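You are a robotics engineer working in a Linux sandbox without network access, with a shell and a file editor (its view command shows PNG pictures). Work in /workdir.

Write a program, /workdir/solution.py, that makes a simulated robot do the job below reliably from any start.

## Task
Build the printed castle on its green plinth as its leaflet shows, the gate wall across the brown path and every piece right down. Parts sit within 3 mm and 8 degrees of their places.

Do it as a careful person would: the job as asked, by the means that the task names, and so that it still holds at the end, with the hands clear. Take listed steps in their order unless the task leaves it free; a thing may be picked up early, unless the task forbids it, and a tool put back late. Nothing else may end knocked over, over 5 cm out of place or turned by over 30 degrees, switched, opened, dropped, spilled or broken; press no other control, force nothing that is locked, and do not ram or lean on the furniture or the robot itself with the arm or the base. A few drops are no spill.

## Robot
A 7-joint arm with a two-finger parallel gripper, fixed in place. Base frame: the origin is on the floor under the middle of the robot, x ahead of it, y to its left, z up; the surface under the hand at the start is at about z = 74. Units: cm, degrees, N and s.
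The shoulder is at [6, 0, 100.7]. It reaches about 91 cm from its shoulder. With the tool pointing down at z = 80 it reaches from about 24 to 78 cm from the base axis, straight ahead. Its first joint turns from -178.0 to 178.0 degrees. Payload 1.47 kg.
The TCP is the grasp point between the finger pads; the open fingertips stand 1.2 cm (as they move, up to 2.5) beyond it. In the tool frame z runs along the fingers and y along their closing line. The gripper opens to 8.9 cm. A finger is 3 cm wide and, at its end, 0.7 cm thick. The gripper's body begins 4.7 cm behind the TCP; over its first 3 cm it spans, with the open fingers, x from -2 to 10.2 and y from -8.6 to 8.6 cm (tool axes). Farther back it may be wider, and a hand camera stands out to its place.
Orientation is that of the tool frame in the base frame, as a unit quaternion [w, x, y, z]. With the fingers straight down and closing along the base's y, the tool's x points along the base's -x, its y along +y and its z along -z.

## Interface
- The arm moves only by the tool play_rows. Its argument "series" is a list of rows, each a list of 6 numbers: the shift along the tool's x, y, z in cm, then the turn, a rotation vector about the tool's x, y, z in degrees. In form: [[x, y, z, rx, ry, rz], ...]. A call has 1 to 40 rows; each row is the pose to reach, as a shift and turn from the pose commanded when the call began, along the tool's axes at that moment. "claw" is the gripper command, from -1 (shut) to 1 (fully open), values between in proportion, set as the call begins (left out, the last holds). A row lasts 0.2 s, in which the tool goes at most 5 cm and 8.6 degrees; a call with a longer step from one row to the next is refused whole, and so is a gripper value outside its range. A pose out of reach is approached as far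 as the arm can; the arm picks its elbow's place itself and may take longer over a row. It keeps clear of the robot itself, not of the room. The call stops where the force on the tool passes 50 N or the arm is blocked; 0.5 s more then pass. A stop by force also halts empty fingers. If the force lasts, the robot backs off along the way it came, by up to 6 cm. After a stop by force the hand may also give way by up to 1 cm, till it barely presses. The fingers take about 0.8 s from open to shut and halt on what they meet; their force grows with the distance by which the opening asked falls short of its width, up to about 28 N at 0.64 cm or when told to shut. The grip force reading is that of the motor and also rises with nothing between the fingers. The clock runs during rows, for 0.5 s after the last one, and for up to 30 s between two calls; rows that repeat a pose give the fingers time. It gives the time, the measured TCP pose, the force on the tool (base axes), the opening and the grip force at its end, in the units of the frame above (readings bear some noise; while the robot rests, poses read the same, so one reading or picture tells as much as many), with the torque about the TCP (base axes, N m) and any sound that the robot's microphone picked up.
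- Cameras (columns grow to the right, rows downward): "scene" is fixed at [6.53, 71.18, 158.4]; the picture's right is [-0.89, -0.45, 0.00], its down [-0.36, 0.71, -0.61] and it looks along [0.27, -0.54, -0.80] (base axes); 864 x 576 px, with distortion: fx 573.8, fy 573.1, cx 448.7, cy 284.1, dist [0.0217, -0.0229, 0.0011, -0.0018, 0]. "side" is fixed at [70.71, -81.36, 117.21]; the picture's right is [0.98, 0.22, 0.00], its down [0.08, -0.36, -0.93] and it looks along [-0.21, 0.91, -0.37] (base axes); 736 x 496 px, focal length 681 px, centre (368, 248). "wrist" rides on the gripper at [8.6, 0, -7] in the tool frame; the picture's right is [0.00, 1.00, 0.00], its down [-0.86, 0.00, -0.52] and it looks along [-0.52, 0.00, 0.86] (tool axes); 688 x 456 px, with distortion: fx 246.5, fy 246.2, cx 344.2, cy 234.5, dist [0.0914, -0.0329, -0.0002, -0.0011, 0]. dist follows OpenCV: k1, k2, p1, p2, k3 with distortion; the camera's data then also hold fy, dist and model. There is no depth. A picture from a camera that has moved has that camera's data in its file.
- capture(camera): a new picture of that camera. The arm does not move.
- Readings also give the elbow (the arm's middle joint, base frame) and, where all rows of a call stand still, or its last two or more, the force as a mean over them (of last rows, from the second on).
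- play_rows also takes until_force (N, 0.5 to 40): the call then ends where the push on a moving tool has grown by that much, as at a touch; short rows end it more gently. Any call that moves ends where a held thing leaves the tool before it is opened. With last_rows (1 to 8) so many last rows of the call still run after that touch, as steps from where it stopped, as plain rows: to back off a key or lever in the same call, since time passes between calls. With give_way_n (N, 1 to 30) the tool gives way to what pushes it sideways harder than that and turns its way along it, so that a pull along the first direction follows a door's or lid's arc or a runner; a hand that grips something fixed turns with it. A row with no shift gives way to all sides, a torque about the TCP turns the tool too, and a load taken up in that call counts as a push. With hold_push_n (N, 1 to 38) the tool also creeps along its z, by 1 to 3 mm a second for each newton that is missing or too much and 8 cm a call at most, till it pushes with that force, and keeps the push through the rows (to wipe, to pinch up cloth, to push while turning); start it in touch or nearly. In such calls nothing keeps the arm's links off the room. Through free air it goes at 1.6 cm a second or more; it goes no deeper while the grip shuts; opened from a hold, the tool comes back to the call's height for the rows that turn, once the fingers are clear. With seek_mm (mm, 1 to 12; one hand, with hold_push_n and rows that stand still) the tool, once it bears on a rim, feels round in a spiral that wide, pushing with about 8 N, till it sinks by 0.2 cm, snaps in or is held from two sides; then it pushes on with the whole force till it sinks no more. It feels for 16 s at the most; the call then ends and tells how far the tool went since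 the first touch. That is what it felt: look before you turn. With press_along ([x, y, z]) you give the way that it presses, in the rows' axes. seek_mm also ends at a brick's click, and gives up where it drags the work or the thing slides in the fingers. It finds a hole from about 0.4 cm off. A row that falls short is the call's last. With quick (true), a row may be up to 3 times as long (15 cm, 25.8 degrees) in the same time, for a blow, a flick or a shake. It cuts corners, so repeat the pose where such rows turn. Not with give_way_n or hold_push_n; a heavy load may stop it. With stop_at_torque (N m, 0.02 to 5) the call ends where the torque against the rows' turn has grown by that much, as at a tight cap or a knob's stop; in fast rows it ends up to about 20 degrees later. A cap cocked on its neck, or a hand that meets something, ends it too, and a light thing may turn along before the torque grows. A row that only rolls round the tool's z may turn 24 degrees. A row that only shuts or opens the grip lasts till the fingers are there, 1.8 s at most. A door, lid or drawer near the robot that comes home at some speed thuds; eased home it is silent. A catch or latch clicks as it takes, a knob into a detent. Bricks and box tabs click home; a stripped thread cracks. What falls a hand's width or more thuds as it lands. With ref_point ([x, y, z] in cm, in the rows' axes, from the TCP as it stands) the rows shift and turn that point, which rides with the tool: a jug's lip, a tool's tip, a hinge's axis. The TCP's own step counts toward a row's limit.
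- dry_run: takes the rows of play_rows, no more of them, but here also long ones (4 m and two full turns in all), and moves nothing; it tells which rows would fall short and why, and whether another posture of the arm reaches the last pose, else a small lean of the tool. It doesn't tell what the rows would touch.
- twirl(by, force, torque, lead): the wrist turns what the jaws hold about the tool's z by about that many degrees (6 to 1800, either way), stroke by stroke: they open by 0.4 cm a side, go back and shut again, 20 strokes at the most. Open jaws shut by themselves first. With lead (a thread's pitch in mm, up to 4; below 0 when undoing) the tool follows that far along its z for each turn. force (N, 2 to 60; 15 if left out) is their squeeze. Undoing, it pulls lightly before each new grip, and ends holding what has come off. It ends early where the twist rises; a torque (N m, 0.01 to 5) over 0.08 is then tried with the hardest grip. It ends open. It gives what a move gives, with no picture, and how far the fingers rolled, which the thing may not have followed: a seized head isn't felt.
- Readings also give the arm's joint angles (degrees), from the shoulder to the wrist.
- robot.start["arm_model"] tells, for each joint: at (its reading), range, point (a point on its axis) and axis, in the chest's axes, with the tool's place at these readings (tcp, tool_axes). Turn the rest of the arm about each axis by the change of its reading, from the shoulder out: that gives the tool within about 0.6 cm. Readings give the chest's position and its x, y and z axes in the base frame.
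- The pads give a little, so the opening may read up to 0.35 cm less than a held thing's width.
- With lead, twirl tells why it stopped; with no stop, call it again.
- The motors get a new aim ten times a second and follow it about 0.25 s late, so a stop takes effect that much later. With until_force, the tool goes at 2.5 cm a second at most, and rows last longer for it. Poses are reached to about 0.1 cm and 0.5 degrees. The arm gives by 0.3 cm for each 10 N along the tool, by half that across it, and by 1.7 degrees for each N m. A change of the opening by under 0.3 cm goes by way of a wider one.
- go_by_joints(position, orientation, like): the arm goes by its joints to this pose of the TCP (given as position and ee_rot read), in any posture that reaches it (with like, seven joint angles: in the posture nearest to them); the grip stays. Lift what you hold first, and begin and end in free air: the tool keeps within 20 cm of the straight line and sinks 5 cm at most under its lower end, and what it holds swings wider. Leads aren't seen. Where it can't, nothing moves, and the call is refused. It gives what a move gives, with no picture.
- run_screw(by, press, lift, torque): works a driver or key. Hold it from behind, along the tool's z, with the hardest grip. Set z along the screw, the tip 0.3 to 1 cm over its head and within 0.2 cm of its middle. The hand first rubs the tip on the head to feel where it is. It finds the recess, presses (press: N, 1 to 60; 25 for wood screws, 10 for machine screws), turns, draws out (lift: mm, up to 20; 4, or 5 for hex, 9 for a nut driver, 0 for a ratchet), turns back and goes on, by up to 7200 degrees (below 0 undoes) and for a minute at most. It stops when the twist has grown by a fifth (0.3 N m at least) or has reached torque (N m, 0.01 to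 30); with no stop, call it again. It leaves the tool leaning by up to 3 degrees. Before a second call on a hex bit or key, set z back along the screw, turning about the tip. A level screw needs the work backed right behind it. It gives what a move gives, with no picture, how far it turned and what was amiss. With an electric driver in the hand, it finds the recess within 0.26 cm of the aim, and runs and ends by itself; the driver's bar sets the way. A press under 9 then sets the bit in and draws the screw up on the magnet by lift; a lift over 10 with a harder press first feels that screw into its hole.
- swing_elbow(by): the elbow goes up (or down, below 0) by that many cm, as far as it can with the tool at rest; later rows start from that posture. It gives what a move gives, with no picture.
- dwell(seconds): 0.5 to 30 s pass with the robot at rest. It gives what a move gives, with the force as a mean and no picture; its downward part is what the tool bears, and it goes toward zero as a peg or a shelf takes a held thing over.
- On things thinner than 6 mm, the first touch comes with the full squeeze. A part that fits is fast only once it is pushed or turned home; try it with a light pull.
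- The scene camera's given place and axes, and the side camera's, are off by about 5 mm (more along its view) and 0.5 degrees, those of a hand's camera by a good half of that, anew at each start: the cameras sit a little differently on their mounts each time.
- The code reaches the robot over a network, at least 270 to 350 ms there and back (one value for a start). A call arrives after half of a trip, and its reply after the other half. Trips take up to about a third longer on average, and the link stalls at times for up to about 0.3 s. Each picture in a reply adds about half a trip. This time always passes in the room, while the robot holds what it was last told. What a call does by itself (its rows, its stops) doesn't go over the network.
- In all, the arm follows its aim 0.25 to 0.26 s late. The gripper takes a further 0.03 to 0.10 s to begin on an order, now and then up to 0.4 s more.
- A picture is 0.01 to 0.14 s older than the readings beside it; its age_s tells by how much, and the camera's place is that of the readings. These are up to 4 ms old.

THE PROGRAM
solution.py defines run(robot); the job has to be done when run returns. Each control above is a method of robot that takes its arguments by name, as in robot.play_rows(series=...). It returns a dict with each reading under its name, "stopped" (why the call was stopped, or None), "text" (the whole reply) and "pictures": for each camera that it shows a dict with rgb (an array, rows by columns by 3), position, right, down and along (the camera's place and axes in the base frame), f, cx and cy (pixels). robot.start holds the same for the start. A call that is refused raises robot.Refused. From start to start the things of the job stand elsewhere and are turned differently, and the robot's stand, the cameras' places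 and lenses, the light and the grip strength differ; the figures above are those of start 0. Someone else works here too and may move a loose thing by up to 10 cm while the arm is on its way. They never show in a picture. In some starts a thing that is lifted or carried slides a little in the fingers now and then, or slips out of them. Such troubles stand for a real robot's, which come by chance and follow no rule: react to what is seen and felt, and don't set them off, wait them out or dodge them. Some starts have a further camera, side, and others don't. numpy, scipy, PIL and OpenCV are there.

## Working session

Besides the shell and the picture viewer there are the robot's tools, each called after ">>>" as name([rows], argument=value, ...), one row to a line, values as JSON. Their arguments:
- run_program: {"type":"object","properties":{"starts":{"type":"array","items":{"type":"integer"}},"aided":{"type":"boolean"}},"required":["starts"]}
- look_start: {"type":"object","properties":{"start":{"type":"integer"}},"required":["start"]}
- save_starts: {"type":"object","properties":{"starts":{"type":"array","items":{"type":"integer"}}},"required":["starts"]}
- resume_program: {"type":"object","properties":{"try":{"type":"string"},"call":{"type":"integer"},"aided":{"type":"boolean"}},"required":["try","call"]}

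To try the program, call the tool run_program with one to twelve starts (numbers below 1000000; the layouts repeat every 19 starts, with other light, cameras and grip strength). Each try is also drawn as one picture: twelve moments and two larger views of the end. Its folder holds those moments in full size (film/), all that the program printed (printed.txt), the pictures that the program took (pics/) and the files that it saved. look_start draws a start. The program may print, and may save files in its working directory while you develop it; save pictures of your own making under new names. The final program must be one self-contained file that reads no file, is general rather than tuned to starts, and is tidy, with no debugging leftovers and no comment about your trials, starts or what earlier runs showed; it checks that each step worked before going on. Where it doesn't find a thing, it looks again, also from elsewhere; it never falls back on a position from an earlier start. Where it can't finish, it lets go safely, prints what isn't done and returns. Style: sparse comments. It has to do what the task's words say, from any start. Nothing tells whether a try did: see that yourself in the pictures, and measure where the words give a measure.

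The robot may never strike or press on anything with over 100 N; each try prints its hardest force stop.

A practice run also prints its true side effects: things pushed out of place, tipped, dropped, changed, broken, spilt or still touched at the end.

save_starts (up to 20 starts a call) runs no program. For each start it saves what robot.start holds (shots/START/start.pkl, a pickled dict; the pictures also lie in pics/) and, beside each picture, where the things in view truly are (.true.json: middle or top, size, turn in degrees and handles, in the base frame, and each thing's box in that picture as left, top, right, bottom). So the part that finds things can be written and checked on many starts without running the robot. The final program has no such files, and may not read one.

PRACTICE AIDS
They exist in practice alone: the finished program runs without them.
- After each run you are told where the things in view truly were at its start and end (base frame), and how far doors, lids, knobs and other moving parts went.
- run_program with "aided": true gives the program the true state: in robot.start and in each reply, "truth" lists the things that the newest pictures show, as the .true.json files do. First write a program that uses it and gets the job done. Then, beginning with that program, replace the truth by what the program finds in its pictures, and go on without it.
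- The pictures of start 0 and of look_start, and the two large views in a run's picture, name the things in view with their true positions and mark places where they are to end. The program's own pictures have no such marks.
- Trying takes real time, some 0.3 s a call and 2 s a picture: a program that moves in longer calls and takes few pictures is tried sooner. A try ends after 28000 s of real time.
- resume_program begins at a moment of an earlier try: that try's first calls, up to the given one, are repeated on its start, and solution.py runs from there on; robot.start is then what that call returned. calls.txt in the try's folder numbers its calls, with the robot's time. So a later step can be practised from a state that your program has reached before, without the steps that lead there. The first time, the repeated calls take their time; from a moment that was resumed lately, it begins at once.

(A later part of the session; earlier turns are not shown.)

```bash
cd /workdir && cat dev/src/h_build.py; cat dev/src/e_arm.py
```

```text
# ---------------------------------------------------------------- building

# Where a part that doesn't go down is tried next, in the plinth's frame.
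NUDGES = [(0, 0), (0, 0), (0.2, 0), (-0.1, 0.17), (-0.1, -0.17), (-0.28, 0), (0.14, 0.24), (0.14, -0.24)]


class Builder(Scene):
    def __init__(self, robot):
        super().__init__(robot)
        self.doubts = []   # points round which things may not be as they were
        self.checked = []  # parts known not to get hemmed in

    def points_near(self, point, apart=None, things=None):
        points = skins(thing for thing in things or self.things if thing is not apart)
        return points[np.linalg.norm(points - point, axis=1) < 36]

    def seating(self, slot, held, points):
        """The cheapest of a part's equal poses in its slot, as (cost, pose in the plinth's frame)."""
        places = [slot.pose * Pose(rot_z(angle)) for angle in np.arange(0, 360, slot.kind.period)]
        return min(((self.planner.place_cost(self.plinth.pose * place * held, slot.kind.width, points), place)
                    for place in places), key=lambda option: option[0])

    def direct_grasp(self, slot, parts, apart=None):
        """The best part and grasp with which to fill a slot at one go, or None."""
        near = {part: self.points_near(part.middle, apart or part) for part in parts}
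        at_seat = {part: self.points_near(self.plinth.pose(slot.pose.t), apart or part) for part in parts}
        items = [(grasp.cost + np.linalg.norm(part.middle - self.plinth.middle) / 8, (part, grasp))
                 for part in parts for grasp in building_grasps(slot.kind)]
        return next(cheapest(items, lambda part, grasp: self.planner.pick_cost(part, grasp, near[part]),
                             lambda part, grasp: self.seating(slot, grasp.held, at_seat[part])[0]), None)

    def choices(self, slot):
        parts = sorted((part for part in self.loose if part.kind is slot.kind), key=lambda part: part.door)
        if slot.kind is WALL and any(other.gate and not other.part for other in self.slots):
            return parts[-1:] if slot.gate else parts[:-1]
        return parts

    def pick(self, part, grasp):
        arm, name = self.arm, part.kind.name
        tool, way = part.pose * grasp.tool, grasp.way_in(part)
        clear = way * (part.levels[1] + 2.5 - lowest(tool, hand_boxes(grasp.opening, grasp.width)))
        self.planner.failures.append(tool)
        self.travel(tool.shifted(clear), grasp.opening)
        self.doubts.append(part.middle)
        if not self.confirm(part, [self.look()]):
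            self.loose.remove(part)
            raise Trouble(f"the {name} wasn't where it had been")
        tool = part.pose * grasp.tool
        if np.linalg.norm((tool.t + clear - arm.pose.t)[:2]) > 0.3:
            arm.move(tool.shifted(clear))
        if arm.move(tool, until_force=5):
            arm.move(arm.pose.shifted(clear))
            raise Trouble(f"the fingers didn't get round the {name}")
        self.confirm(part, [self.look()])
        trace("miss", (part.pose * grasp.tool).local(arm.pose.t))
        before = arm.pose.inv() * part.pose
        arm.grip(0.0)
        if not -0.6 < arm.opening - grasp.width < 0.4 + grasp.width * np.radians(grasp.skew):
            arm.grip(grasp.opening)
            arm.move(arm.pose.shifted(clear))
            raise Trouble(f"the fingers didn't get hold of the {name}")
        self.planner.failures.pop()
        self.loose.remove(part)
        self.held, arm.holding = part, arm.opening
        self.in_hand = grasp.held.inv().shifted((before.t - grasp.tool.inv().t) * [1, 0, 1])
        view = self.look()
        if grasp.skew:
            scan(part, [view], [], 0.3, grasp.skew)
        frame = Pose(rot_z(tool_angles(view.tool.R)[0]), part.middle)
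        spin = 0 if part.kind is TURRET else 3
        motion, edges, _ = fit([part], [view], self.things, (0.2, 0.05, 0.02, 0.3, 0.3, spin), frame, (3, 3) + FINE)
        trace("gripped", edges, (view.tool.inv() * part.pose).t - self.in_hand.t, rotvec(motion.R))
        if edges > 0.5:
            self.in_hand = view.tool.inv() * part.pose
        self.doubts.pop()

    def release(self):
        self.held, self.arm.holding = None, 0.0
        self.arm.grip(min(self.arm.opening + RELEASE, FULL_OPENING))

    def lower(self, goal):
        """Lowers the held part till it bears, pushing harder if it halts early; True if it went right down."""
        arm = self.arm
        for force in (4, 8, 12):
            if not arm.glide(goal.raised(-0.1 - 0.03 * force), until_force=force) and arm.force[2] < 2.5:
                arm.glide(goal.raised(-1.2), step=0.15, until_force=force)
            trace("push", force, arm.pose.t - goal.t, arm.force)
            if arm.pose.t[2] < goal.t[2] + 0.15:
                break
        return arm.pose.t[2] < goal.t[2] + 0.35

    def seat(self, slot):
        arm, part, kind = self.arm, self.held, slot.kind
        _, place = self.seating(slot, self.in_hand.inv(), self.points_near(self.plinth.pose(slot.pose.t)))
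        support = max((other for other in self.castle
                       if np.linalg.norm((other.pose.t - self.plinth.pose(place.t))[:2]) < 1),
                      key=lambda other: other.levels[1], default=None)

        def goal():
            return self.plinth.pose * place * self.in_hand.inv()

        def lined_up(views):
            if not (self.measure_held(views[-1]) and self.measure_castle(views, support)):
                raise Trouble(f"the {slot.name} can't be lined up with its seat")
            error = (self.plinth.pose * place).inv() * part.pose
            trace("error", error.t, rotvec(error.R))
            return np.hypot(*error.t[:2]) < 0.08 and angle_of(error.R) < 1.0

        self.note_peaks()
        self.travel(self.planner.lifted(goal().raised(kind.depth + 2.5), self.load()))
        self.doubts.append(self.plinth.pose.t)
        above = self.look()
        lined_up([above])
        for nudge in NUDGES:
            for _ in range(4):
                if arm.glide(goal().raised(kind.depth + 0.4), until_force=8):
                    arm.move(arm.pose.raised(1))
                if lined_up([above, self.look()]):
                    break
            shift = self.plinth.pose.R[:, :2] @ nudge
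            if any(nudge):
                arm.glide(arm.pose.shifted(shift))
            if self.lower(goal().shifted(shift)):
                break
            trace("NOTE stuck", slot.name, nudge)
            arm.glide(arm.pose.at_height(goal().t[2] + kind.depth + 0.4), step=0.6)
        else:
            raise Trouble(f"the {slot.name} doesn't go down")
        trace("seated", slot.name, self.plinth.pose.local((arm.pose * self.in_hand).t) - place.t, arm.force @ self.plinth.pose.R)
        part.pose, slot.part = self.plinth.pose * place, part
        self.release()
        arm.move(arm.pose.raised(0.5), arm.pose.raised(kind.depth + 4))
        if self.stays(part, [self.look()]):
            self.doubts.pop()
        else:
            trace("NOTE doubt", slot.name)

    def set_downs(self, part, move):
        """Places (as turns about the vertical and shifts) with room for a move, best first."""
        planner = self.planner
        points = skins(thing for thing in self.things if thing is not part)
        room = cKDTree(points[:, :2]).query(self.spots[:, :2])[0] - part.kind.shape.radius
        radius = np.linalg.norm((self.spots - planner.kin.shoulder)[:, :2], axis=1)
        costs = abs(radius - 50) / 6 - np.minimum(room, 7) + np.linalg.norm(self.spots - part.pose.t, axis=1) / 30
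        costs += 0.4 * np.maximum(INLAND + 4 - self.margins(self.spots), 0)
        costs[room < 1] = np.inf
        items = []
        while len(items) < 200 and costs.min() < np.inf:
            spot = self.spots[costs.argmin()]
            items += [(costs.min(), (flat(*spot, yaw),)) for yaw in range(0, 360, 20)]
            costs[np.linalg.norm(self.spots - spot, axis=1) < 5] = np.inf
        tool = move.released * move.grasp.held
        return cheapest(items, lambda place: planner.place_cost(place * tool, move.grasp.width, points))

    def put_down(self, pose, settled):
        arm, part = self.arm, self.held
        self.travel((pose * self.in_hand.inv()).raised(2))
        self.measure_held(self.look())
        arm.move((pose * self.in_hand.inv()).raised(0.6))
        if not arm.move((pose * self.in_hand.inv()).raised(-1.2), until_force=2.5):
            self.spots = self.spots[np.linalg.norm((self.spots - pose.t)[:, :2], axis=1) > 8]
            raise Trouble(f"the {part.kind.name} didn't come down on the bench")
        part.pose = settled
        self.loose.append(part)
        self.doubts.append(part.middle)
        self.release()

    def options(self, parts, things=None, apart=None):
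        """Moves for which the hand can grip one of the parts, best first."""
        near = {part: self.points_near(part.middle, apart or part, things) for part in parts}
        pick_cost = functools.cache(lambda part, grasp: self.planner.pick_cost(part, grasp, near[part]))
        return cheapest([(move.cost, (part, move)) for part in parts for move in moves_for(part)],
                        lambda part, move: pick_cost(part, move.grasp))

    def has_way(self, part, move, place):
        """Whether the arm can get from the grasp of a move to its set-down."""
        grasp = move.grasp
        boxes = loaded_boxes(grasp.width, part.kind, grasp.held.inv())
        ends = [self.planner.climb(pose * grasp.held, boxes)[-1] for pose in (part.pose, place * move.released)]
        return self.planner.route(*ends, boxes) is not None

    def leads_on(self, part, move, place):
        """Whether the next step could be taken with a part after a move."""
        then = Part(part.kind, place * move.settled)
        if move.left == 0:
            slot = next(slot for slot in self.slots if slot.kind is part.kind and not slot.part)
            return self.direct_grasp(slot, [then], part)
        return any(later.left < move.left
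                   for _, _, later in itertools.islice(self.options([then], apart=part), 1))

    def shift(self, parts):
        """Sets one of the parts down where, and how, it is better to work with; False if it can't."""
        self.note_peaks()
        tried, fallback = collections.Counter(), None
        for _, part, move in itertools.islice(self.options(parts), 3000):
            sort = part, move.left, round(tool_angles((move.released * move.grasp.held).R)[1] / 15)
            tried[sort] += 1
            if tried[sort] <= 2:
                for _, place in itertools.islice(self.set_downs(part, move), 12):
                    if self.has_way(part, move, place):
                        if self.leads_on(part, move, place):
                            return self.carry_out(part, move, place)
                        fallback = fallback or (part, move, place)
            if len(tried) > 8:
                break
        return bool(fallback) and self.carry_out(*fallback)

    def carry_out(self, part, move, place):
        trace("NOTE move", part.kind.name, part.pose, move.left, move.cost, tool_angles((part.pose * move.grasp.tool).R), tool_angles((place * move.released * move.grasp.held).R), place * move.released)
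        standing = part.standing
        self.pick(part, move.grasp)
        self.put_down(place * move.released, place * move.settled)
        if standing:
            self.doubts.pop()
        return True

    def set_aside(self):
        """Puts the held part on a free spot of the bench."""
        part = Part(self.held.kind, self.arm.pose * self.in_hand)
        part.pose = Pose(swing(part.pose.R[:, 2], UP) @ part.pose.R if part.pose.tilt < 35 else part.pose.R)
        rest = part.pose.shifted(-np.r_[part.middle[:2], part.levels[0]])
        grasp = Grasp(self.in_hand.inv(), self.in_hand.inv(), self.arm.opening, self.arm.opening, 0)
        for _, place in self.set_downs(self.held, Move(grasp, 0, 0, rest, rest)):
            return self.put_down(place * rest, place * rest)
        raise Trouble("there is no room on the bench")

    def hemmed_in(self, part):
        """Whether the growing castle would put a loose part out of reach."""
        if np.linalg.norm(part.middle - self.plinth.middle) > 32:
            return False
        index = max(n for n, slot in enumerate(self.slots) if slot.kind is part.kind)
        coming = [Part(slot.kind, self.plinth.pose * slot.pose) for slot in self.slots[:index]]
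        now, later = (next(self.options([part], [self.plinth, *self.fixed, *more]), [np.inf])[0]
                      for more in (self.castle, coming))
        return later > max(now + 2, 4.5)

    def make_way(self):
        """Moves a loose part that would get hemmed in; False if there is none."""
        for part in [part for part in self.loose if part not in self.checked]:
            moved = self.hemmed_in(part) and self.shift([part])
            self.checked.append(part)
            if moved:
                return True
        return False

    def free(self, parts):
        """Moves one of the parts or, failing that, a neighbour that is in the way."""
        if self.shift(parts):
            return
        for other in sorted(self.loose, key=lambda other: np.linalg.norm(other.middle - parts[0].middle))[:4]:
            rest = [thing for thing in self.things if thing is not other]
            if other not in parts and any(self.options(parts, rest)) and self.shift([other]):
                return
        raise Trouble(f"the {parts[0].kind.name} can't be gripped")

    def fill(self, slot):
        plan = self.direct_grasp(slot, self.choices(slot))
        if not plan:
            return self.free(self.choices(slot))
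        cost, part, grasp = plan
        trace("STEP", slot.name, cost, part.pose, tool_angles(grasp.held.R), grasp.opening)
        self.pick(part, grasp)
        self.seat(slot)

    def step(self):
        """Does what comes next; True once the castle stands and has been looked over."""
        slot = next((slot for slot in self.slots if not slot.part), None)
        if not len(self.bench):
            self.survey()
        elif self.held:
            self.set_aside()
        elif abs(self.arm.joints[2]) > 60:
            self.travel(self.parking())
            self.straighten()
        elif self.doubts or self.missing():
            point = self.doubts[-1] if self.doubts else self.plinth.pose.t
            self.doubts = [other for other in self.doubts if np.linalg.norm((other - point)[:2]) > 12]
            self.look_over(np.r_[point[:2], TABLE_Z + 2])
            if self.missing():
                raise Trouble(f"the {next(iter(self.missing())).name} isn't to be seen")
        elif fallen := [part for part in self.loose if not part.standing]:
            self.free(fallen)
        elif slot:
            if not self.make_way():
                self.fill(slot)
        else:
            self.look_over(self.plinth.pose.t)
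            return all(slot.part for slot in self.slots)
        return False

    def build(self):
        most, idle = 0, 0
        while idle < 30:
            dump(self)
            try:
                if self.step():
                    return
            except Slip:
                trace("TROUBLE slip", self.held.kind.name, self.arm.pose * self.in_hand)
                print(f"The {self.held.kind.name} has slipped out of the fingers.")
                self.doubts.append(self.arm.pose.t)
                self.held = None
            except Trouble as trouble:
                trace("TROUBLE", trouble)
                print(f"Setback: {trouble}.")
                idle += 3
            placed = len(self.castle)
            most, idle = max(most, placed), 0 if placed > most else idle + 1

    def withdraw(self):
        """Sets down what the hand holds and takes the hand away."""
        if self.held:
            with contextlib.suppress(Trouble):
                self.set_aside()
        if self.held:
            with contextlib.suppress(Trouble):
                self.arm.move(self.arm.pose.at_height(TABLE_Z + 2), until_force=2.5)
            self.release()
        try:
            self.travel(self.parking())
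        except Trouble:
            self.arm.move(self.arm.pose.at_height(PARKING_Z))


def run(robot):
    builder = Builder(robot)
    restore(builder)
    try:
        builder.build()
    finally:
        builder.withdraw()
    left = [slot.name for slot in builder.slots if not slot.part]
    print("Not in place: " + ", ".join(left) + "." if left else "The castle stands.")
# ---------------------------------------------------------------- arm

class Trouble(Exception):
    """A step did not go as planned."""


class Slip(Trouble):
    """The held part has left the fingers."""


class Kinematics:
    """The arm's joints in the posture with the elbow up."""

    def __init__(self, start):
        model = start["arm_model"]
        chest = Pose(np.array(start["chest axes"], float).T, start["chest position"])
        self.at = np.array(model["at"], float)
        self.range = np.array(model["range"], float) + [9, -9]
        self.range[3] = 34, self.range[3, 1] + 4  # neither stretched nor folded right up
        self.range[5, 0] = 8  # the wrist never straightens
        self.points = chest(model["point"])
        self.axes = np.array(model["axis"], float) @ chest.R.T
        self.axes /= np.linalg.norm(self.axes, axis=1)[:, None]
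        self.tool = chest * Pose(np.array(model["tool_axes"], float).T, model["tcp"])
        self.shoulder = self.points[0]

    def forward(self, q):
        R, t, points, axes = np.eye(3), np.zeros(3), [], []
        for point, axis, turn in zip(self.points, self.axes, q - self.at):
            points.append(R @ point + t)
            axes.append(R @ axis)
            step = rot(axis * turn)
            t = t + R @ (point - step @ point)
            R = R @ step
        return Pose(R, t) * self.tool, np.array(points), np.array(axes)

    def azimuth(self, point):
        return heading(point - self.shoulder)

    def solve(self, goal, seed=None):
        """Joint angles for a tool pose, with a margin to all limits, or None."""
        if seed is None:
            az = self.azimuth(goal.t - 24 * goal.R[:, 2])
            seed = [az, 10, 0, 100, 0, 70, wrap(az - tool_angles(goal.R)[0])]
        q = np.array(seed, float)
        free = [0, 1, 3, 4, 5, 6]
        for _ in range(25):
            pose, points, axes = self.forward(q)
            error = np.r_[goal.t - pose.t, 30 * cv2.Rodrigues(goal.R @ pose.R.T)[0].ravel()]
            if np.linalg.norm(error) < 0.1:
                return q if ((q > self.range[:, 0]) & (q < self.range[:, 1])).all() else None
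            J = np.vstack([np.cross(axes, pose.t - points).T, 30 * axes.T])[:, free]
            step = np.degrees(np.linalg.solve(J.T @ J + np.eye(6), J.T @ error))
            q[free] += step * min(1.0, 30 / np.abs(step).max())
        return None


class Arm:
    def __init__(self, robot):
        self.robot = robot
        self.kin = Kinematics(robot.start)
        self.holding = 0.0  # the opening at which the fingers took hold
        self.read(robot.start)

    def read(self, reply):
        w, x, y, z = reply["ee_rot"]
        self.pose = Pose(Rotation.from_quat([x, y, z, w]).as_matrix(), reply["position"])
        self.joints = np.array(reply["joint angles"], float)
        self.opening = reply["opening"]
        self.force = np.array(reply["contact_force"], float)
        self.stopped = reply["stopped"]
        self.reply = reply

    def play(self, poses, opening=None, **options):
        """Runs through tool poses, one a row; returns why it stopped, or None."""
        if opening is not None:
            options["claw"] = float(np.clip(2 * opening / FULL_OPENING - 1, -1, 1))
        poses = list(poses)
        while poses:
            back = self.pose.inv()
            rows = []
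            for pose in poses[:40]:
                step = back * pose
                turn = rotvec(step.R)
                if np.linalg.norm(turn) > 160:
                    break
                rows.append([float(v) for v in (*step.t, *turn)])
            goal, poses = poses[len(rows) - 1], poses[len(rows):]
            try:
                self.read(self.robot.play_rows(series=rows, **options))
            except self.robot.Refused as why:
                raise Trouble(f"a move was refused ({why})") from why
            trace("play", len(rows), goal.t, self.pose.t - goal.t, options, self.reply)
            options.pop("claw", None)
            if self.holding and (self.opening < self.holding / 2
                                 or "left the tool" in (self.stopped or "")):
                self.holding = 0.0
                raise Slip("a part slipped out of the fingers")
            if self.stopped:
                return self.stopped
            miss = goal.inv() * self.pose
            if np.linalg.norm(miss.t) > 1.5 or angle_of(miss.R) > 5:
                return "fell short"
        return None

    def line(self, start, goal, step):
        turn = rotvec(goal.R @ start.R.T)
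        count = int(max(1, np.ceil(np.linalg.norm(goal.t - start.t) / step),
                        np.ceil(np.linalg.norm(turn) / 7.8)))
        return [Pose(rot(turn * s) @ start.R, start.t + (goal.t - start.t) * s)
                for s in np.arange(1, count + 1) / count]

    def move(self, *goals, step=4.5, settle=1, **options):
        poses = [self.pose]
        for goal in goals:
            poses += self.line(poses[-1], goal, step)
        return self.play(poses[1:] + poses[-1:] * settle, **options)

    def glide(self, goal, step=2.2, **options):
        """A straight move that keeps close to its line, but yields to what pushes it sideways."""
        return self.move(goal, step=step, settle=0, give_way_n=1, **options)

    def grip(self, opening, rows=3):
        return self.play([self.pose] * rows, opening)

    def jump(self, goal):
        """Goes by the joints to a pose in free air, into the elbow-up posture."""
        q = self.kin.solve(goal)
        if q is None:
            return False
        x, y, z, w = Rotation.from_matrix(goal.R).as_quat()
        try:
            self.read(self.robot.go_by_joints(
                position=[float(v) for v in goal.t], orientation=[float(v) for v in (w, x, y, z)],
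                like=[float(v) for v in q]))
        except self.robot.Refused as why:
            trace("refused", why)
            return False
        trace("jump", goal.t, q, self.reply)
        return np.abs(self.joints - q).max() < 45
```

```bash
cd /workdir && cat dev/src/f_plan.py; cat dev/trace.py
```

```text
# ---------------------------------------------------------------- planning

TRAVEL_Z = TABLE_Z + 10.0  # clear of any loose part
RISE_Z = TABLE_Z + 14.0    # how high the hand must be able to rise over a grasp
RELEASE = 1.2  # how far the fingers open to let go


@dataclass(eq=False)
class Slot:
    """A place in the castle, in the plinth's frame; the path runs along -y."""
    kind: Kind
    pose: Pose
    gate: bool = False
    part: Part = None

    @property
    def name(self):
        return "gate wall" if self.gate else self.kind.name


def leaflet_steps():
    return ([Slot(TOWER, flat(x, y, 1.6)) for x, y in CORNERS]
            + [Slot(WALL, flat(*at)) for at in ((0, 7.5, 1.6), (-7.5, 0, 1.6, 90), (7.5, 0, 1.6, 90))]
            + [Slot(WALL, flat(0, -7.5, 1.6), gate=True), Slot(KEEP, flat(0, 0, 1.6))]
            + [Slot(BATTLEMENT, flat(x, y, 8.6)) for x, y in CORNERS]
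            + [Slot(TURRET, flat(x, y, 10.1)) for x, y in CORNERS]
            + [Slot(STOREY, flat(0, 0, 8.2)), Slot(ROOF, flat(0, 0, 12)), Slot(FLAG, flat(0, 0, 16))])


@dataclass(eq=False)
class Grasp:
    tool: Pose      # in the part's frame, as the hand comes down
    held: Pose      # the same once the fingers have shut and squared the part up
    width: float
    opening: float
    cost: float
    skew: float = 0.0  # how far askew the part may stay, held by its corners

    def way_in(self, part):
        """The steepest direction from which the fingers pass the part's sides."""
        axis = part.pose.R @ self.held.R[:, 1]
        return unit(UP - axis * axis[2])


@dataclass(eq=False)
class Move:
    """A way to set a part down elsewhere; the poses are those over the origin."""
    grasp: Grasp
    cost: float
    left: int = 0          # moves still needed after it to make the part stand
    released: Pose = Pose()
    settled: Pose = Pose()


def grip_pose(kind, yaw, pitch, tips, shift=0.0):
    R = tool_axes(yaw, pitch)
    pad = along(yaw, shift) + UP * (tips - 1.2 * R[2, 2] + 1.5 * abs(R[2, 0]))
    return Pose(R, pad - (finger_reach(kind.width) - 1.2) * R[:, 2])


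def grip_yaws(kind):
    if kind in (BATTLEMENT, TURRET):  # gripped on a facet, they don't roll between the pads
        return np.arange(11.25, 360, 22.5)
    return np.arange(0, 360, kind.grip_period or 15)


@functools.cache
def building_grasps(kind):
    """Grasps with which a part can go straight into the castle."""
    grasps = []
    for yaw, pitch, (gap, cost) in itertools.product(
            grip_yaws(kind), (0, -10, 10, -20, 20), ((2.2, 0), (1.2, 0.4))):
        tool = grip_pose(kind, yaw, pitch, kind.tips)
        grasps.append(Grasp(tool, tool, kind.width, kind.width + gap, cost + abs(pitch) / 8))
    return grasps


def face_points(half, low, high):
    """Points over the upright plane midway between two faces of a part."""
    shares = np.indices((11, 11)).reshape(2, -1) / 10
    return np.c_[half * (2 * shares[0] - 1), 0 * shares[0], low + (high - low) * shares[1]]


def pad_margins(x, depth):
    """How far inside a pad's outline points lie, given from the middle of its tip."""
    return np.minimum(np.minimum(1.5 - abs(x), depth), 3.4 - depth)


@functools.cache
def fetching_moves(kind):
    """Moves, also with leaning, skewed, high, narrow and off-centre grasps, that fetch a standing part."""
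    moves = []
    skews = (0, -15, 15, -30, 30) if kind.grip_period else (0,)
    rolls = (0, -15, 15, -30, 30) if kind is WALL else (0,)
    holds = list(itertools.product(range(-40, 60, 10), (0, -3, 3) if kind is WALL else (0,)))
    holds += itertools.product((45, 50), (-0.7, -1.4, -2.1, -2.8, -3.5, -5))  # for what is barely in reach
    for yaw, (pitch, shift), skew, roll, high, narrow in itertools.product(
            grip_yaws(kind), holds, skews, rolls, (0, 1), (0, 1)):
        tips = 0.8 * kind.face[2] - 0.5 if high else kind.tips + abs(roll) / 30
        held = grip_pose(kind, yaw, pitch, tips, shift)
        x, _, z = held.local(face_points(*kind.face) @ rot_z(yaw).T).T
        if shift and pad_margins(x, finger_reach(kind.width) - z).max() < 0.3:
            continue
        pivot = Pose(None, along(yaw, shift * (kind is WALL)) - along(90, np.sign(roll) * kind.width / 2))
        tool = pivot * Pose(rot_z(skew) @ rot([roll, 0, 0])) * pivot.inv() * held
        opening = min(kind.width + (0.85 if narrow else 1.8) + abs(skew) / 14 + abs(roll) / 6, FULL_OPENING)
        cost = abs(pitch) / 25 + abs(skew) / 12 + abs(roll) / 10 + high + 1.5 * narrow
        cost += abs(shift) * (0.33 if kind is WALL else 2.2)
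        moves.append(Move(Grasp(tool, held, kind.width, opening, cost, abs(skew) * (kind is not WALL)), cost))
    return moves


def pinches(kind, up):
    """Ways to close on a part: axes with y across it, its width, points midway between the pads, and a cost."""
    spins = np.arange(0, 360, kind.grip_period) if kind.face[0] else heading(up) + np.arange(0, 360, 30)
    ways = [(rot_z(spin), kind.width, face_points(*kind.face) @ rot_z(spin).T, 0) for spin in spins]
    length, half, spin, cost = (4.5, 0.7, 0, 0) if kind is WALL else (0.1, 0.1, heading(up), 6)
    face = face_points(length, -half, half)[:, [0, 2, 1]] + kind.shape.height / 2 * UP
    ways += [(rot_z(spin) @ rot([side, 0, 0]), kind.shape.height, face, cost) for side in (90, -90)]  # foot to top
    return [way for way in ways if abs(way[0][:, 1] @ up) < 0.72]


def fingerings(R, width, face):
    """Grasps with the tool's axes R that cover enough of a face."""
    middle = face.mean(0)
    x, _, z = ((face - middle) @ R).T
    for dx, dz in itertools.product(np.arange(-6, 7) * min(0.8, 0.3 + np.ptp(x) / 10),
                                    np.arange(z.min() + 0.35, z.max() + 2, 0.25 + np.ptp(z) / 25)):
        margin = pad_margins(x - dx, dz - z)
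        if margin.max() > 0.33:
            lever = np.hypot(x[margin > 0].mean(), z[margin > 0].mean())
            spread = np.hypot(x[margin > 0].std(), z[margin > 0].std())
            tool = Pose(R, middle + R @ [dx, 0, dz - finger_reach(width)])
            cost = 8 * max(0, 1 - margin.max()) ** 2 + lever * (0.15 + 0.25 / (spread + 0.2))
            yield Grasp(tool, tool, width, min(width + 1.8, FULL_OPENING), cost)


def landings(kind, grasp, targets):
    """Moves that turn a gripped part about the closing line till a target direction points up."""
    boxes = hand_boxes(grasp.width + RELEASE, grasp.width)

    def lying(pitch):
        part = Part(kind, Pose(tool_axes(0, pitch) @ grasp.held.R.T))
        return part.pose.shifted(-np.r_[part.middle[:2], part.levels[0]])

    for left, target in targets:
        x, _, z = target @ grasp.held.R
        level = np.degrees(np.arctan2(x, -z))
        leans = np.linspace(0, kind.lean, 1 + int(kind.lean / 7)) if left == 0 else [0]
        for lean in leans:
            pitch = level - np.sign(level) * lean
            if -56 < pitch < 71 and lean <= abs(level):
                released = lying(pitch)
                tool = released * grasp.held
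                drop = max(0, 0.15 - lowest(tool, boxes))
                if drop <= 0.9 * (kind is FLAG) and lowest(tool, boxes[8:]) > 0.8:
                    cost = abs(pitch / 45) ** 3 + 3 * (lean / (kind.lean + 1)) ** 2 + 3 * drop
                    yield Move(grasp, grasp.cost + cost + 8 * left, left, released.raised(drop), lying(level))


@functools.cache
def righting_moves(kind, up):
    """Moves that bring a fallen part nearer to standing; up is the vertical in its own frame."""
    up, moves = unit(np.array(up)), []
    lie = Part(kind, Pose(swing(up, UP)))
    for axes, width, face, cost in pinches(kind, up):
        side, across = axes[:, 0], axes[:, 1]
        down = unit(across * (across @ up) - up)
        targets = [(2, -down)] + [(0, UP)] * int(abs(across[2]) < 0.5)
        targets += [(1, side), (1, -side)] * (kind not in (BATTLEMENT, ROOF))
        boxes = hand_boxes(width + 1.8, width)
        for pitch in range(-50, 66, 8):
            R = np.c_[np.cross(across, down), across, down] @ rot([0, pitch, 0])
            for grasp in fingerings(R, width, face):
                tool = lie.pose * grasp.tool
                if lowest(tool, boxes) > lie.levels[0] + 0.13:
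                    grasp.cost += cost + abs(pitch / 45) ** 3 + 4 * abs(across @ up)
                    moves += landings(kind, grasp, targets)
    return moves


def moves_for(part):
    if part.standing:
        return fetching_moves(part.kind)
    return righting_moves(part.kind, tuple(np.round(part.pose.R[2], 2)))


def box_gap(tool, boxes, points):
    """The least distance of points from boxes that ride with the tool."""
    local = tool.local(points)
    local = local[((local > boxes[:, 0].min(0) - 3) & (local < boxes[:, 1].max(0) + 3)).all(1), None]
    if not len(local):
        return 3.0
    outside = np.maximum(boxes[:, 0] - local, local - boxes[:, 1]).clip(0)
    return min(3.0, float(np.sqrt((outside ** 2).sum(2).min())))


def lowest(tool, boxes):
    up = tool.R[2]
    return tool.t[2] + np.minimum(boxes[:, 0] * up, boxes[:, 1] * up).sum(1).min()


def loaded_boxes(opening, kind, in_hand):
    corners = in_hand(kind.shape.corners)
    return np.concatenate([hand_boxes(opening), [[corners.min(0), corners.max(0)]]])


def skins(parts):
    return np.vstack([part.skin for part in parts] + [np.zeros((0, 3))])


def crowding(gap, least):
    return np.inf if gap < least else 3 * max(0.0, 1.2 - gap) + 0.1 * (3 - gap)


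def cheapest(items, *stages):
    """Yields (cost, *item), cheap ones first; each stage adds a cost and runs only when needed."""
    heap = [(cost + 0.3 * len(stages), n, 0, item) for n, (cost, item) in enumerate(items)]
    heapq.heapify(heap)
    while heap:
        cost, n, stage, item = heapq.heappop(heap)
        if stage == len(stages):
            yield cost, *item
        else:
            cost += stages[stage](*item) - 0.3
            if cost < np.inf:
                heapq.heappush(heap, (cost, n, stage + 1, item))


class Planner:
    """Chooses grasps and ways that the arm reaches and that touch nothing."""

    def __init__(self, kin):
        self.kin = kin
        self.tall = np.zeros((0, 3))
        self.clutter = np.zeros((0, 3))
        self.peaks = []     # the tops of what stands higher than a loose part
        self.failures = []  # tool poses at which a grasp went wrong

    def reaches(self, tool, seed=None):
        if np.linalg.norm(tool.t - 24 * tool.R[:, 2] - self.kin.shoulder) > 78:
            return None
        q = self.kin.solve(tool, seed)
        if q is not None and len(self.tall):
            joints = self.kin.forward(q)[1]
            forearm = np.linspace(joints[3], joints[5], 8)
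            if np.linalg.norm(forearm[:, None] - self.tall, axis=2).min() < 8:
                return None
        return q

    def strain(self, tool, top):
        """What it costs the arm to work at a pose and to rise from it to the height top."""
        q = self.reaches(tool)
        if q is None or self.reaches(tool.at_height(max(top, tool.t[2] + 3)), q) is None:
            return np.inf
        return (q[6] / 170) ** 4 + abs(q[6]) / 400 + max(0, 45 - q[3]) / 8 + max(0, q[3] - 160) / 8

    def pick_cost(self, part, grasp, points):
        tool = part.pose * grasp.tool
        boxes = hand_boxes(grasp.opening, grasp.width)
        if lowest(tool, boxes) < TABLE_Z + 0.1 or lowest(tool, boxes[[4, 9, 11, 12, 13]]) < TABLE_Z + 0.8:
            return np.inf
        cost = 0
        for height in (0, 2, 4.5) if not part.standing else (0,):
            cost = max(cost, crowding(box_gap(tool.shifted(grasp.way_in(part) * height), boxes, points),
                                      0.3 if part.standing else 0.15))
            if cost == np.inf:
                return cost
        if box_gap(tool, hand_boxes(grasp.opening), part.skin) < 0.3:
            return np.inf
        cost += 2 * max(0, 0.8 - box_gap(tool, boxes, self.clutter))
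        cost += 3 * sum(np.linalg.norm(tool.t - failure.t) < 2.5 and angle_of(tool.R @ failure.R.T) < 20
                        for failure in self.failures)
        return cost + self.strain(tool, RISE_Z)

    def place_cost(self, tool, width, points):
        boxes = hand_boxes(min(width + RELEASE, FULL_OPENING), width)
        cost = crowding(box_gap(tool, boxes, points), 0.1)
        return cost if cost == np.inf else cost + self.strain(tool, max(tool.t[2] + 8, TABLE_Z + 16))

    def polar(self, tool):
        yaw, pitch = tool_angles(tool.R)
        azimuth = self.kin.azimuth(tool.t)
        radius = np.linalg.norm((tool.t - self.kin.shoulder)[:2])
        return np.r_[azimuth, radius, tool.t[2], wrap(yaw - azimuth), pitch,
                     rotvec(tool_axes(yaw, pitch).T @ tool.R)]

    def from_polar(self, azimuth, radius, z, yaw, pitch, *rest):
        return Pose(tool_axes(azimuth + yaw, pitch) @ rot(rest or (0, 0, 0)),
                    self.kin.shoulder * [1, 1, 0] + along(azimuth, radius) + UP * z)

    def lifted(self, tool, boxes):
        """The pose raised, if need be, over the loose parts and the castle."""
        floor = max([TRAVEL_Z] + [np.interp(np.linalg.norm((tool.t - peak)[:2]), (21, 31),
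                                            (peak[2] + 2.5, TRAVEL_Z)) for peak in self.peaks])
        return tool.raised(max(0, floor - lowest(tool, boxes)))

    def climb(self, tool, boxes):
        """Poses straight up till all is cleared; where the arm would be stretched, the tool leans back."""
        axis = along(self.kin.azimuth(tool.t) - 90)
        for lean in range(0, 31, 6) if self.polar(tool)[1] > 55 else ():
            top = self.lifted(Pose(rot(axis * lean) @ tool.R, tool.t), boxes)
            if self.reaches(top) is not None:
                return [tool.at_height(np.clip(RISE_Z, tool.t[2], top.t[2]))] * bool(lean) + [top]
        return [self.lifted(tool, boxes)]

    def route(self, start, goal, boxes):
        """Poses from start to goal, round the robot and over everything; None if there is no way."""
        a, b = self.polar(start), self.polar(goal)
        length = np.linalg.norm([np.radians(b[0] - a[0]) * max(a[1], b[1]), *(b - a)[1:3]])
        turn = np.linalg.norm([b[0] + b[3] - a[0] - a[3], *(b - a)[4:]])
        for swerve, (pull, rise) in itertools.product(  # a swerve goes round the pose with a straight wrist
                (0, 35, -35), ((0, 0), (0.3, 0), (0.6, 0), (1, 0), (1, 8), (1, 16))):
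            count = int(max(length / 3.8, (turn + 2 * abs(swerve)) / 7.2, 9 * bool(pull))) + 1
            poses, q = [], None
            for share in np.arange(1, count) / count:
                point, bow = a + (b - a) * share, min(1, 3 * share, 3 - 3 * share)
                point[[1, 4]] += pull * bow * ((46, 0) - point[[1, 4]])
                point[3] += swerve * bow
                pose = self.lifted(self.from_polar(*point), boxes).raised(rise * bow)
                q = self.reaches(pose, q)
                if q is None or box_gap(pose, boxes, self.tall) < 0.3 + 1.7 * bow:
                    break
                poses.append(pose)
            else:
                return poses + [goal]
        return None

    def lookout(self, point, turn, distance, steep=0):
        """A pose from which the hand camera looks at a point, or None."""
        boxes = hand_boxes(FULL_OPENING)
        pitches = sorted((0, 15, -15, 30, -30, 45), key=lambda pitch: abs(pitch - steep))
        for pitch, further in itertools.product(pitches, (0, 6)):
            R = tool_axes(self.kin.azimuth(point) + turn, pitch)
            tool = self.lifted(Pose(R, point - R @ HAND_CAMERA(UP * (distance + further))), boxes)
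            if self.strain(tool, 0) < 2 and box_gap(tool, boxes, self.tall) > 2.5:
                return tool
        return None
import pickle as _pickle, time as _time
_T0 = _time.time()
def _fmt(a):
    if isinstance(a, dict) and "ee_rot" in a:
        extra = [l for l in a["text"].split("\n") if not l.startswith(("time", "position", "ee_rot", "contact_force", "torque", "opening", "gripper_force", "joint", "elbow", "chest"))]
        return "t=%.1f F=%s op=%.2f g=%.0f q=%s stop=%s %s" % (a["time"], a["contact_force"], a["opening"], a["gripper_force"], np.round(a["joint angles"]).astype(int).tolist(), a["stopped"], extra or "")
    if isinstance(a, Pose):
        return "<%.2f %.2f %.2f yaw %.1f tilt %.1f>" % (*a.t, a.yaw, a.tilt)
    if isinstance(a, np.ndarray):
        return str(np.round(a.astype(float), 2).tolist())
    if isinstance(a, (float, np.floating)):
        return "%.2f" % a
    if isinstance(a, (list, tuple)):
        return "[" + " ".join(_fmt(x) for x in a) + "]"
    return str(a)
_LOG = []
def trace(*args):
    if args[0] == "pickle":
        _pickle.dump(args[2], open(args[1] + ".pkl", "wb"))
        return
    with open("trace.txt", "a") as f:
        print("%4.0f" % (_time.time() - _T0), *[_fmt(a) for a in args], file=f)



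_STATE = None
_KN = {k.name: k for k in (PLINTH, TOWER, WALL, KEEP, BATTLEMENT, TURRET, STOREY, ROOF, FLAG, LEAFLET)}
def _enc(p):
    return p and (p.kind.name, p.pose.R.tolist(), p.pose.t.tolist(), float(p.door))
def _dec(e):
    return e and Part(_KN[e[0]], Pose(np.array(e[1]), e[2]), e[3])
def dump(b):
    state = dict(time=b.arm.reply["time"], mount=(b.mount.R.tolist(), b.mount.t.tolist()), plinth=_enc(b.plinth), fixed=[_enc(p) for p in b.fixed],
                 loose=[_enc(p) for p in b.loose], slots=[_enc(s.part) for s in b.slots], spots=b.spots.round(1).tolist(), bench=b.bench[::9].round(1).tolist(),
                 doubts=[np.array(d).tolist() for d in b.doubts], clutter=b.planner.clutter.round(1).tolist(), start={k: b.robot.start[k] for k in ("arm_model", "chest axes", "chest position")})
    _pickle.dump(state, open("state_%04d.pkl" % state["time"], "wb"))
    trace("dump", "%04d" % state["time"])
def restore(b):
    s = _STATE
    if s:
        b.mount = Pose(np.array(s["mount"][0]), s["mount"][1]); b.plinth = _dec(s["plinth"]); b.fixed = [_dec(e) for e in s["fixed"]]
        b.loose = [_dec(e) for e in s["loose"]]; b.spots = np.array(s["spots"]); b.planner.clutter = np.array(s["clutter"]).reshape(-1, 3)
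        for slot, e in zip(b.slots, s["slots"]): slot.part = _dec(e)
        b.bench = np.array(s.get('bench', []))
        b.doubts = [np.array(d) for d in s.get('doubts', [])]
        b.planner.tall = skins(b.fixed)
```

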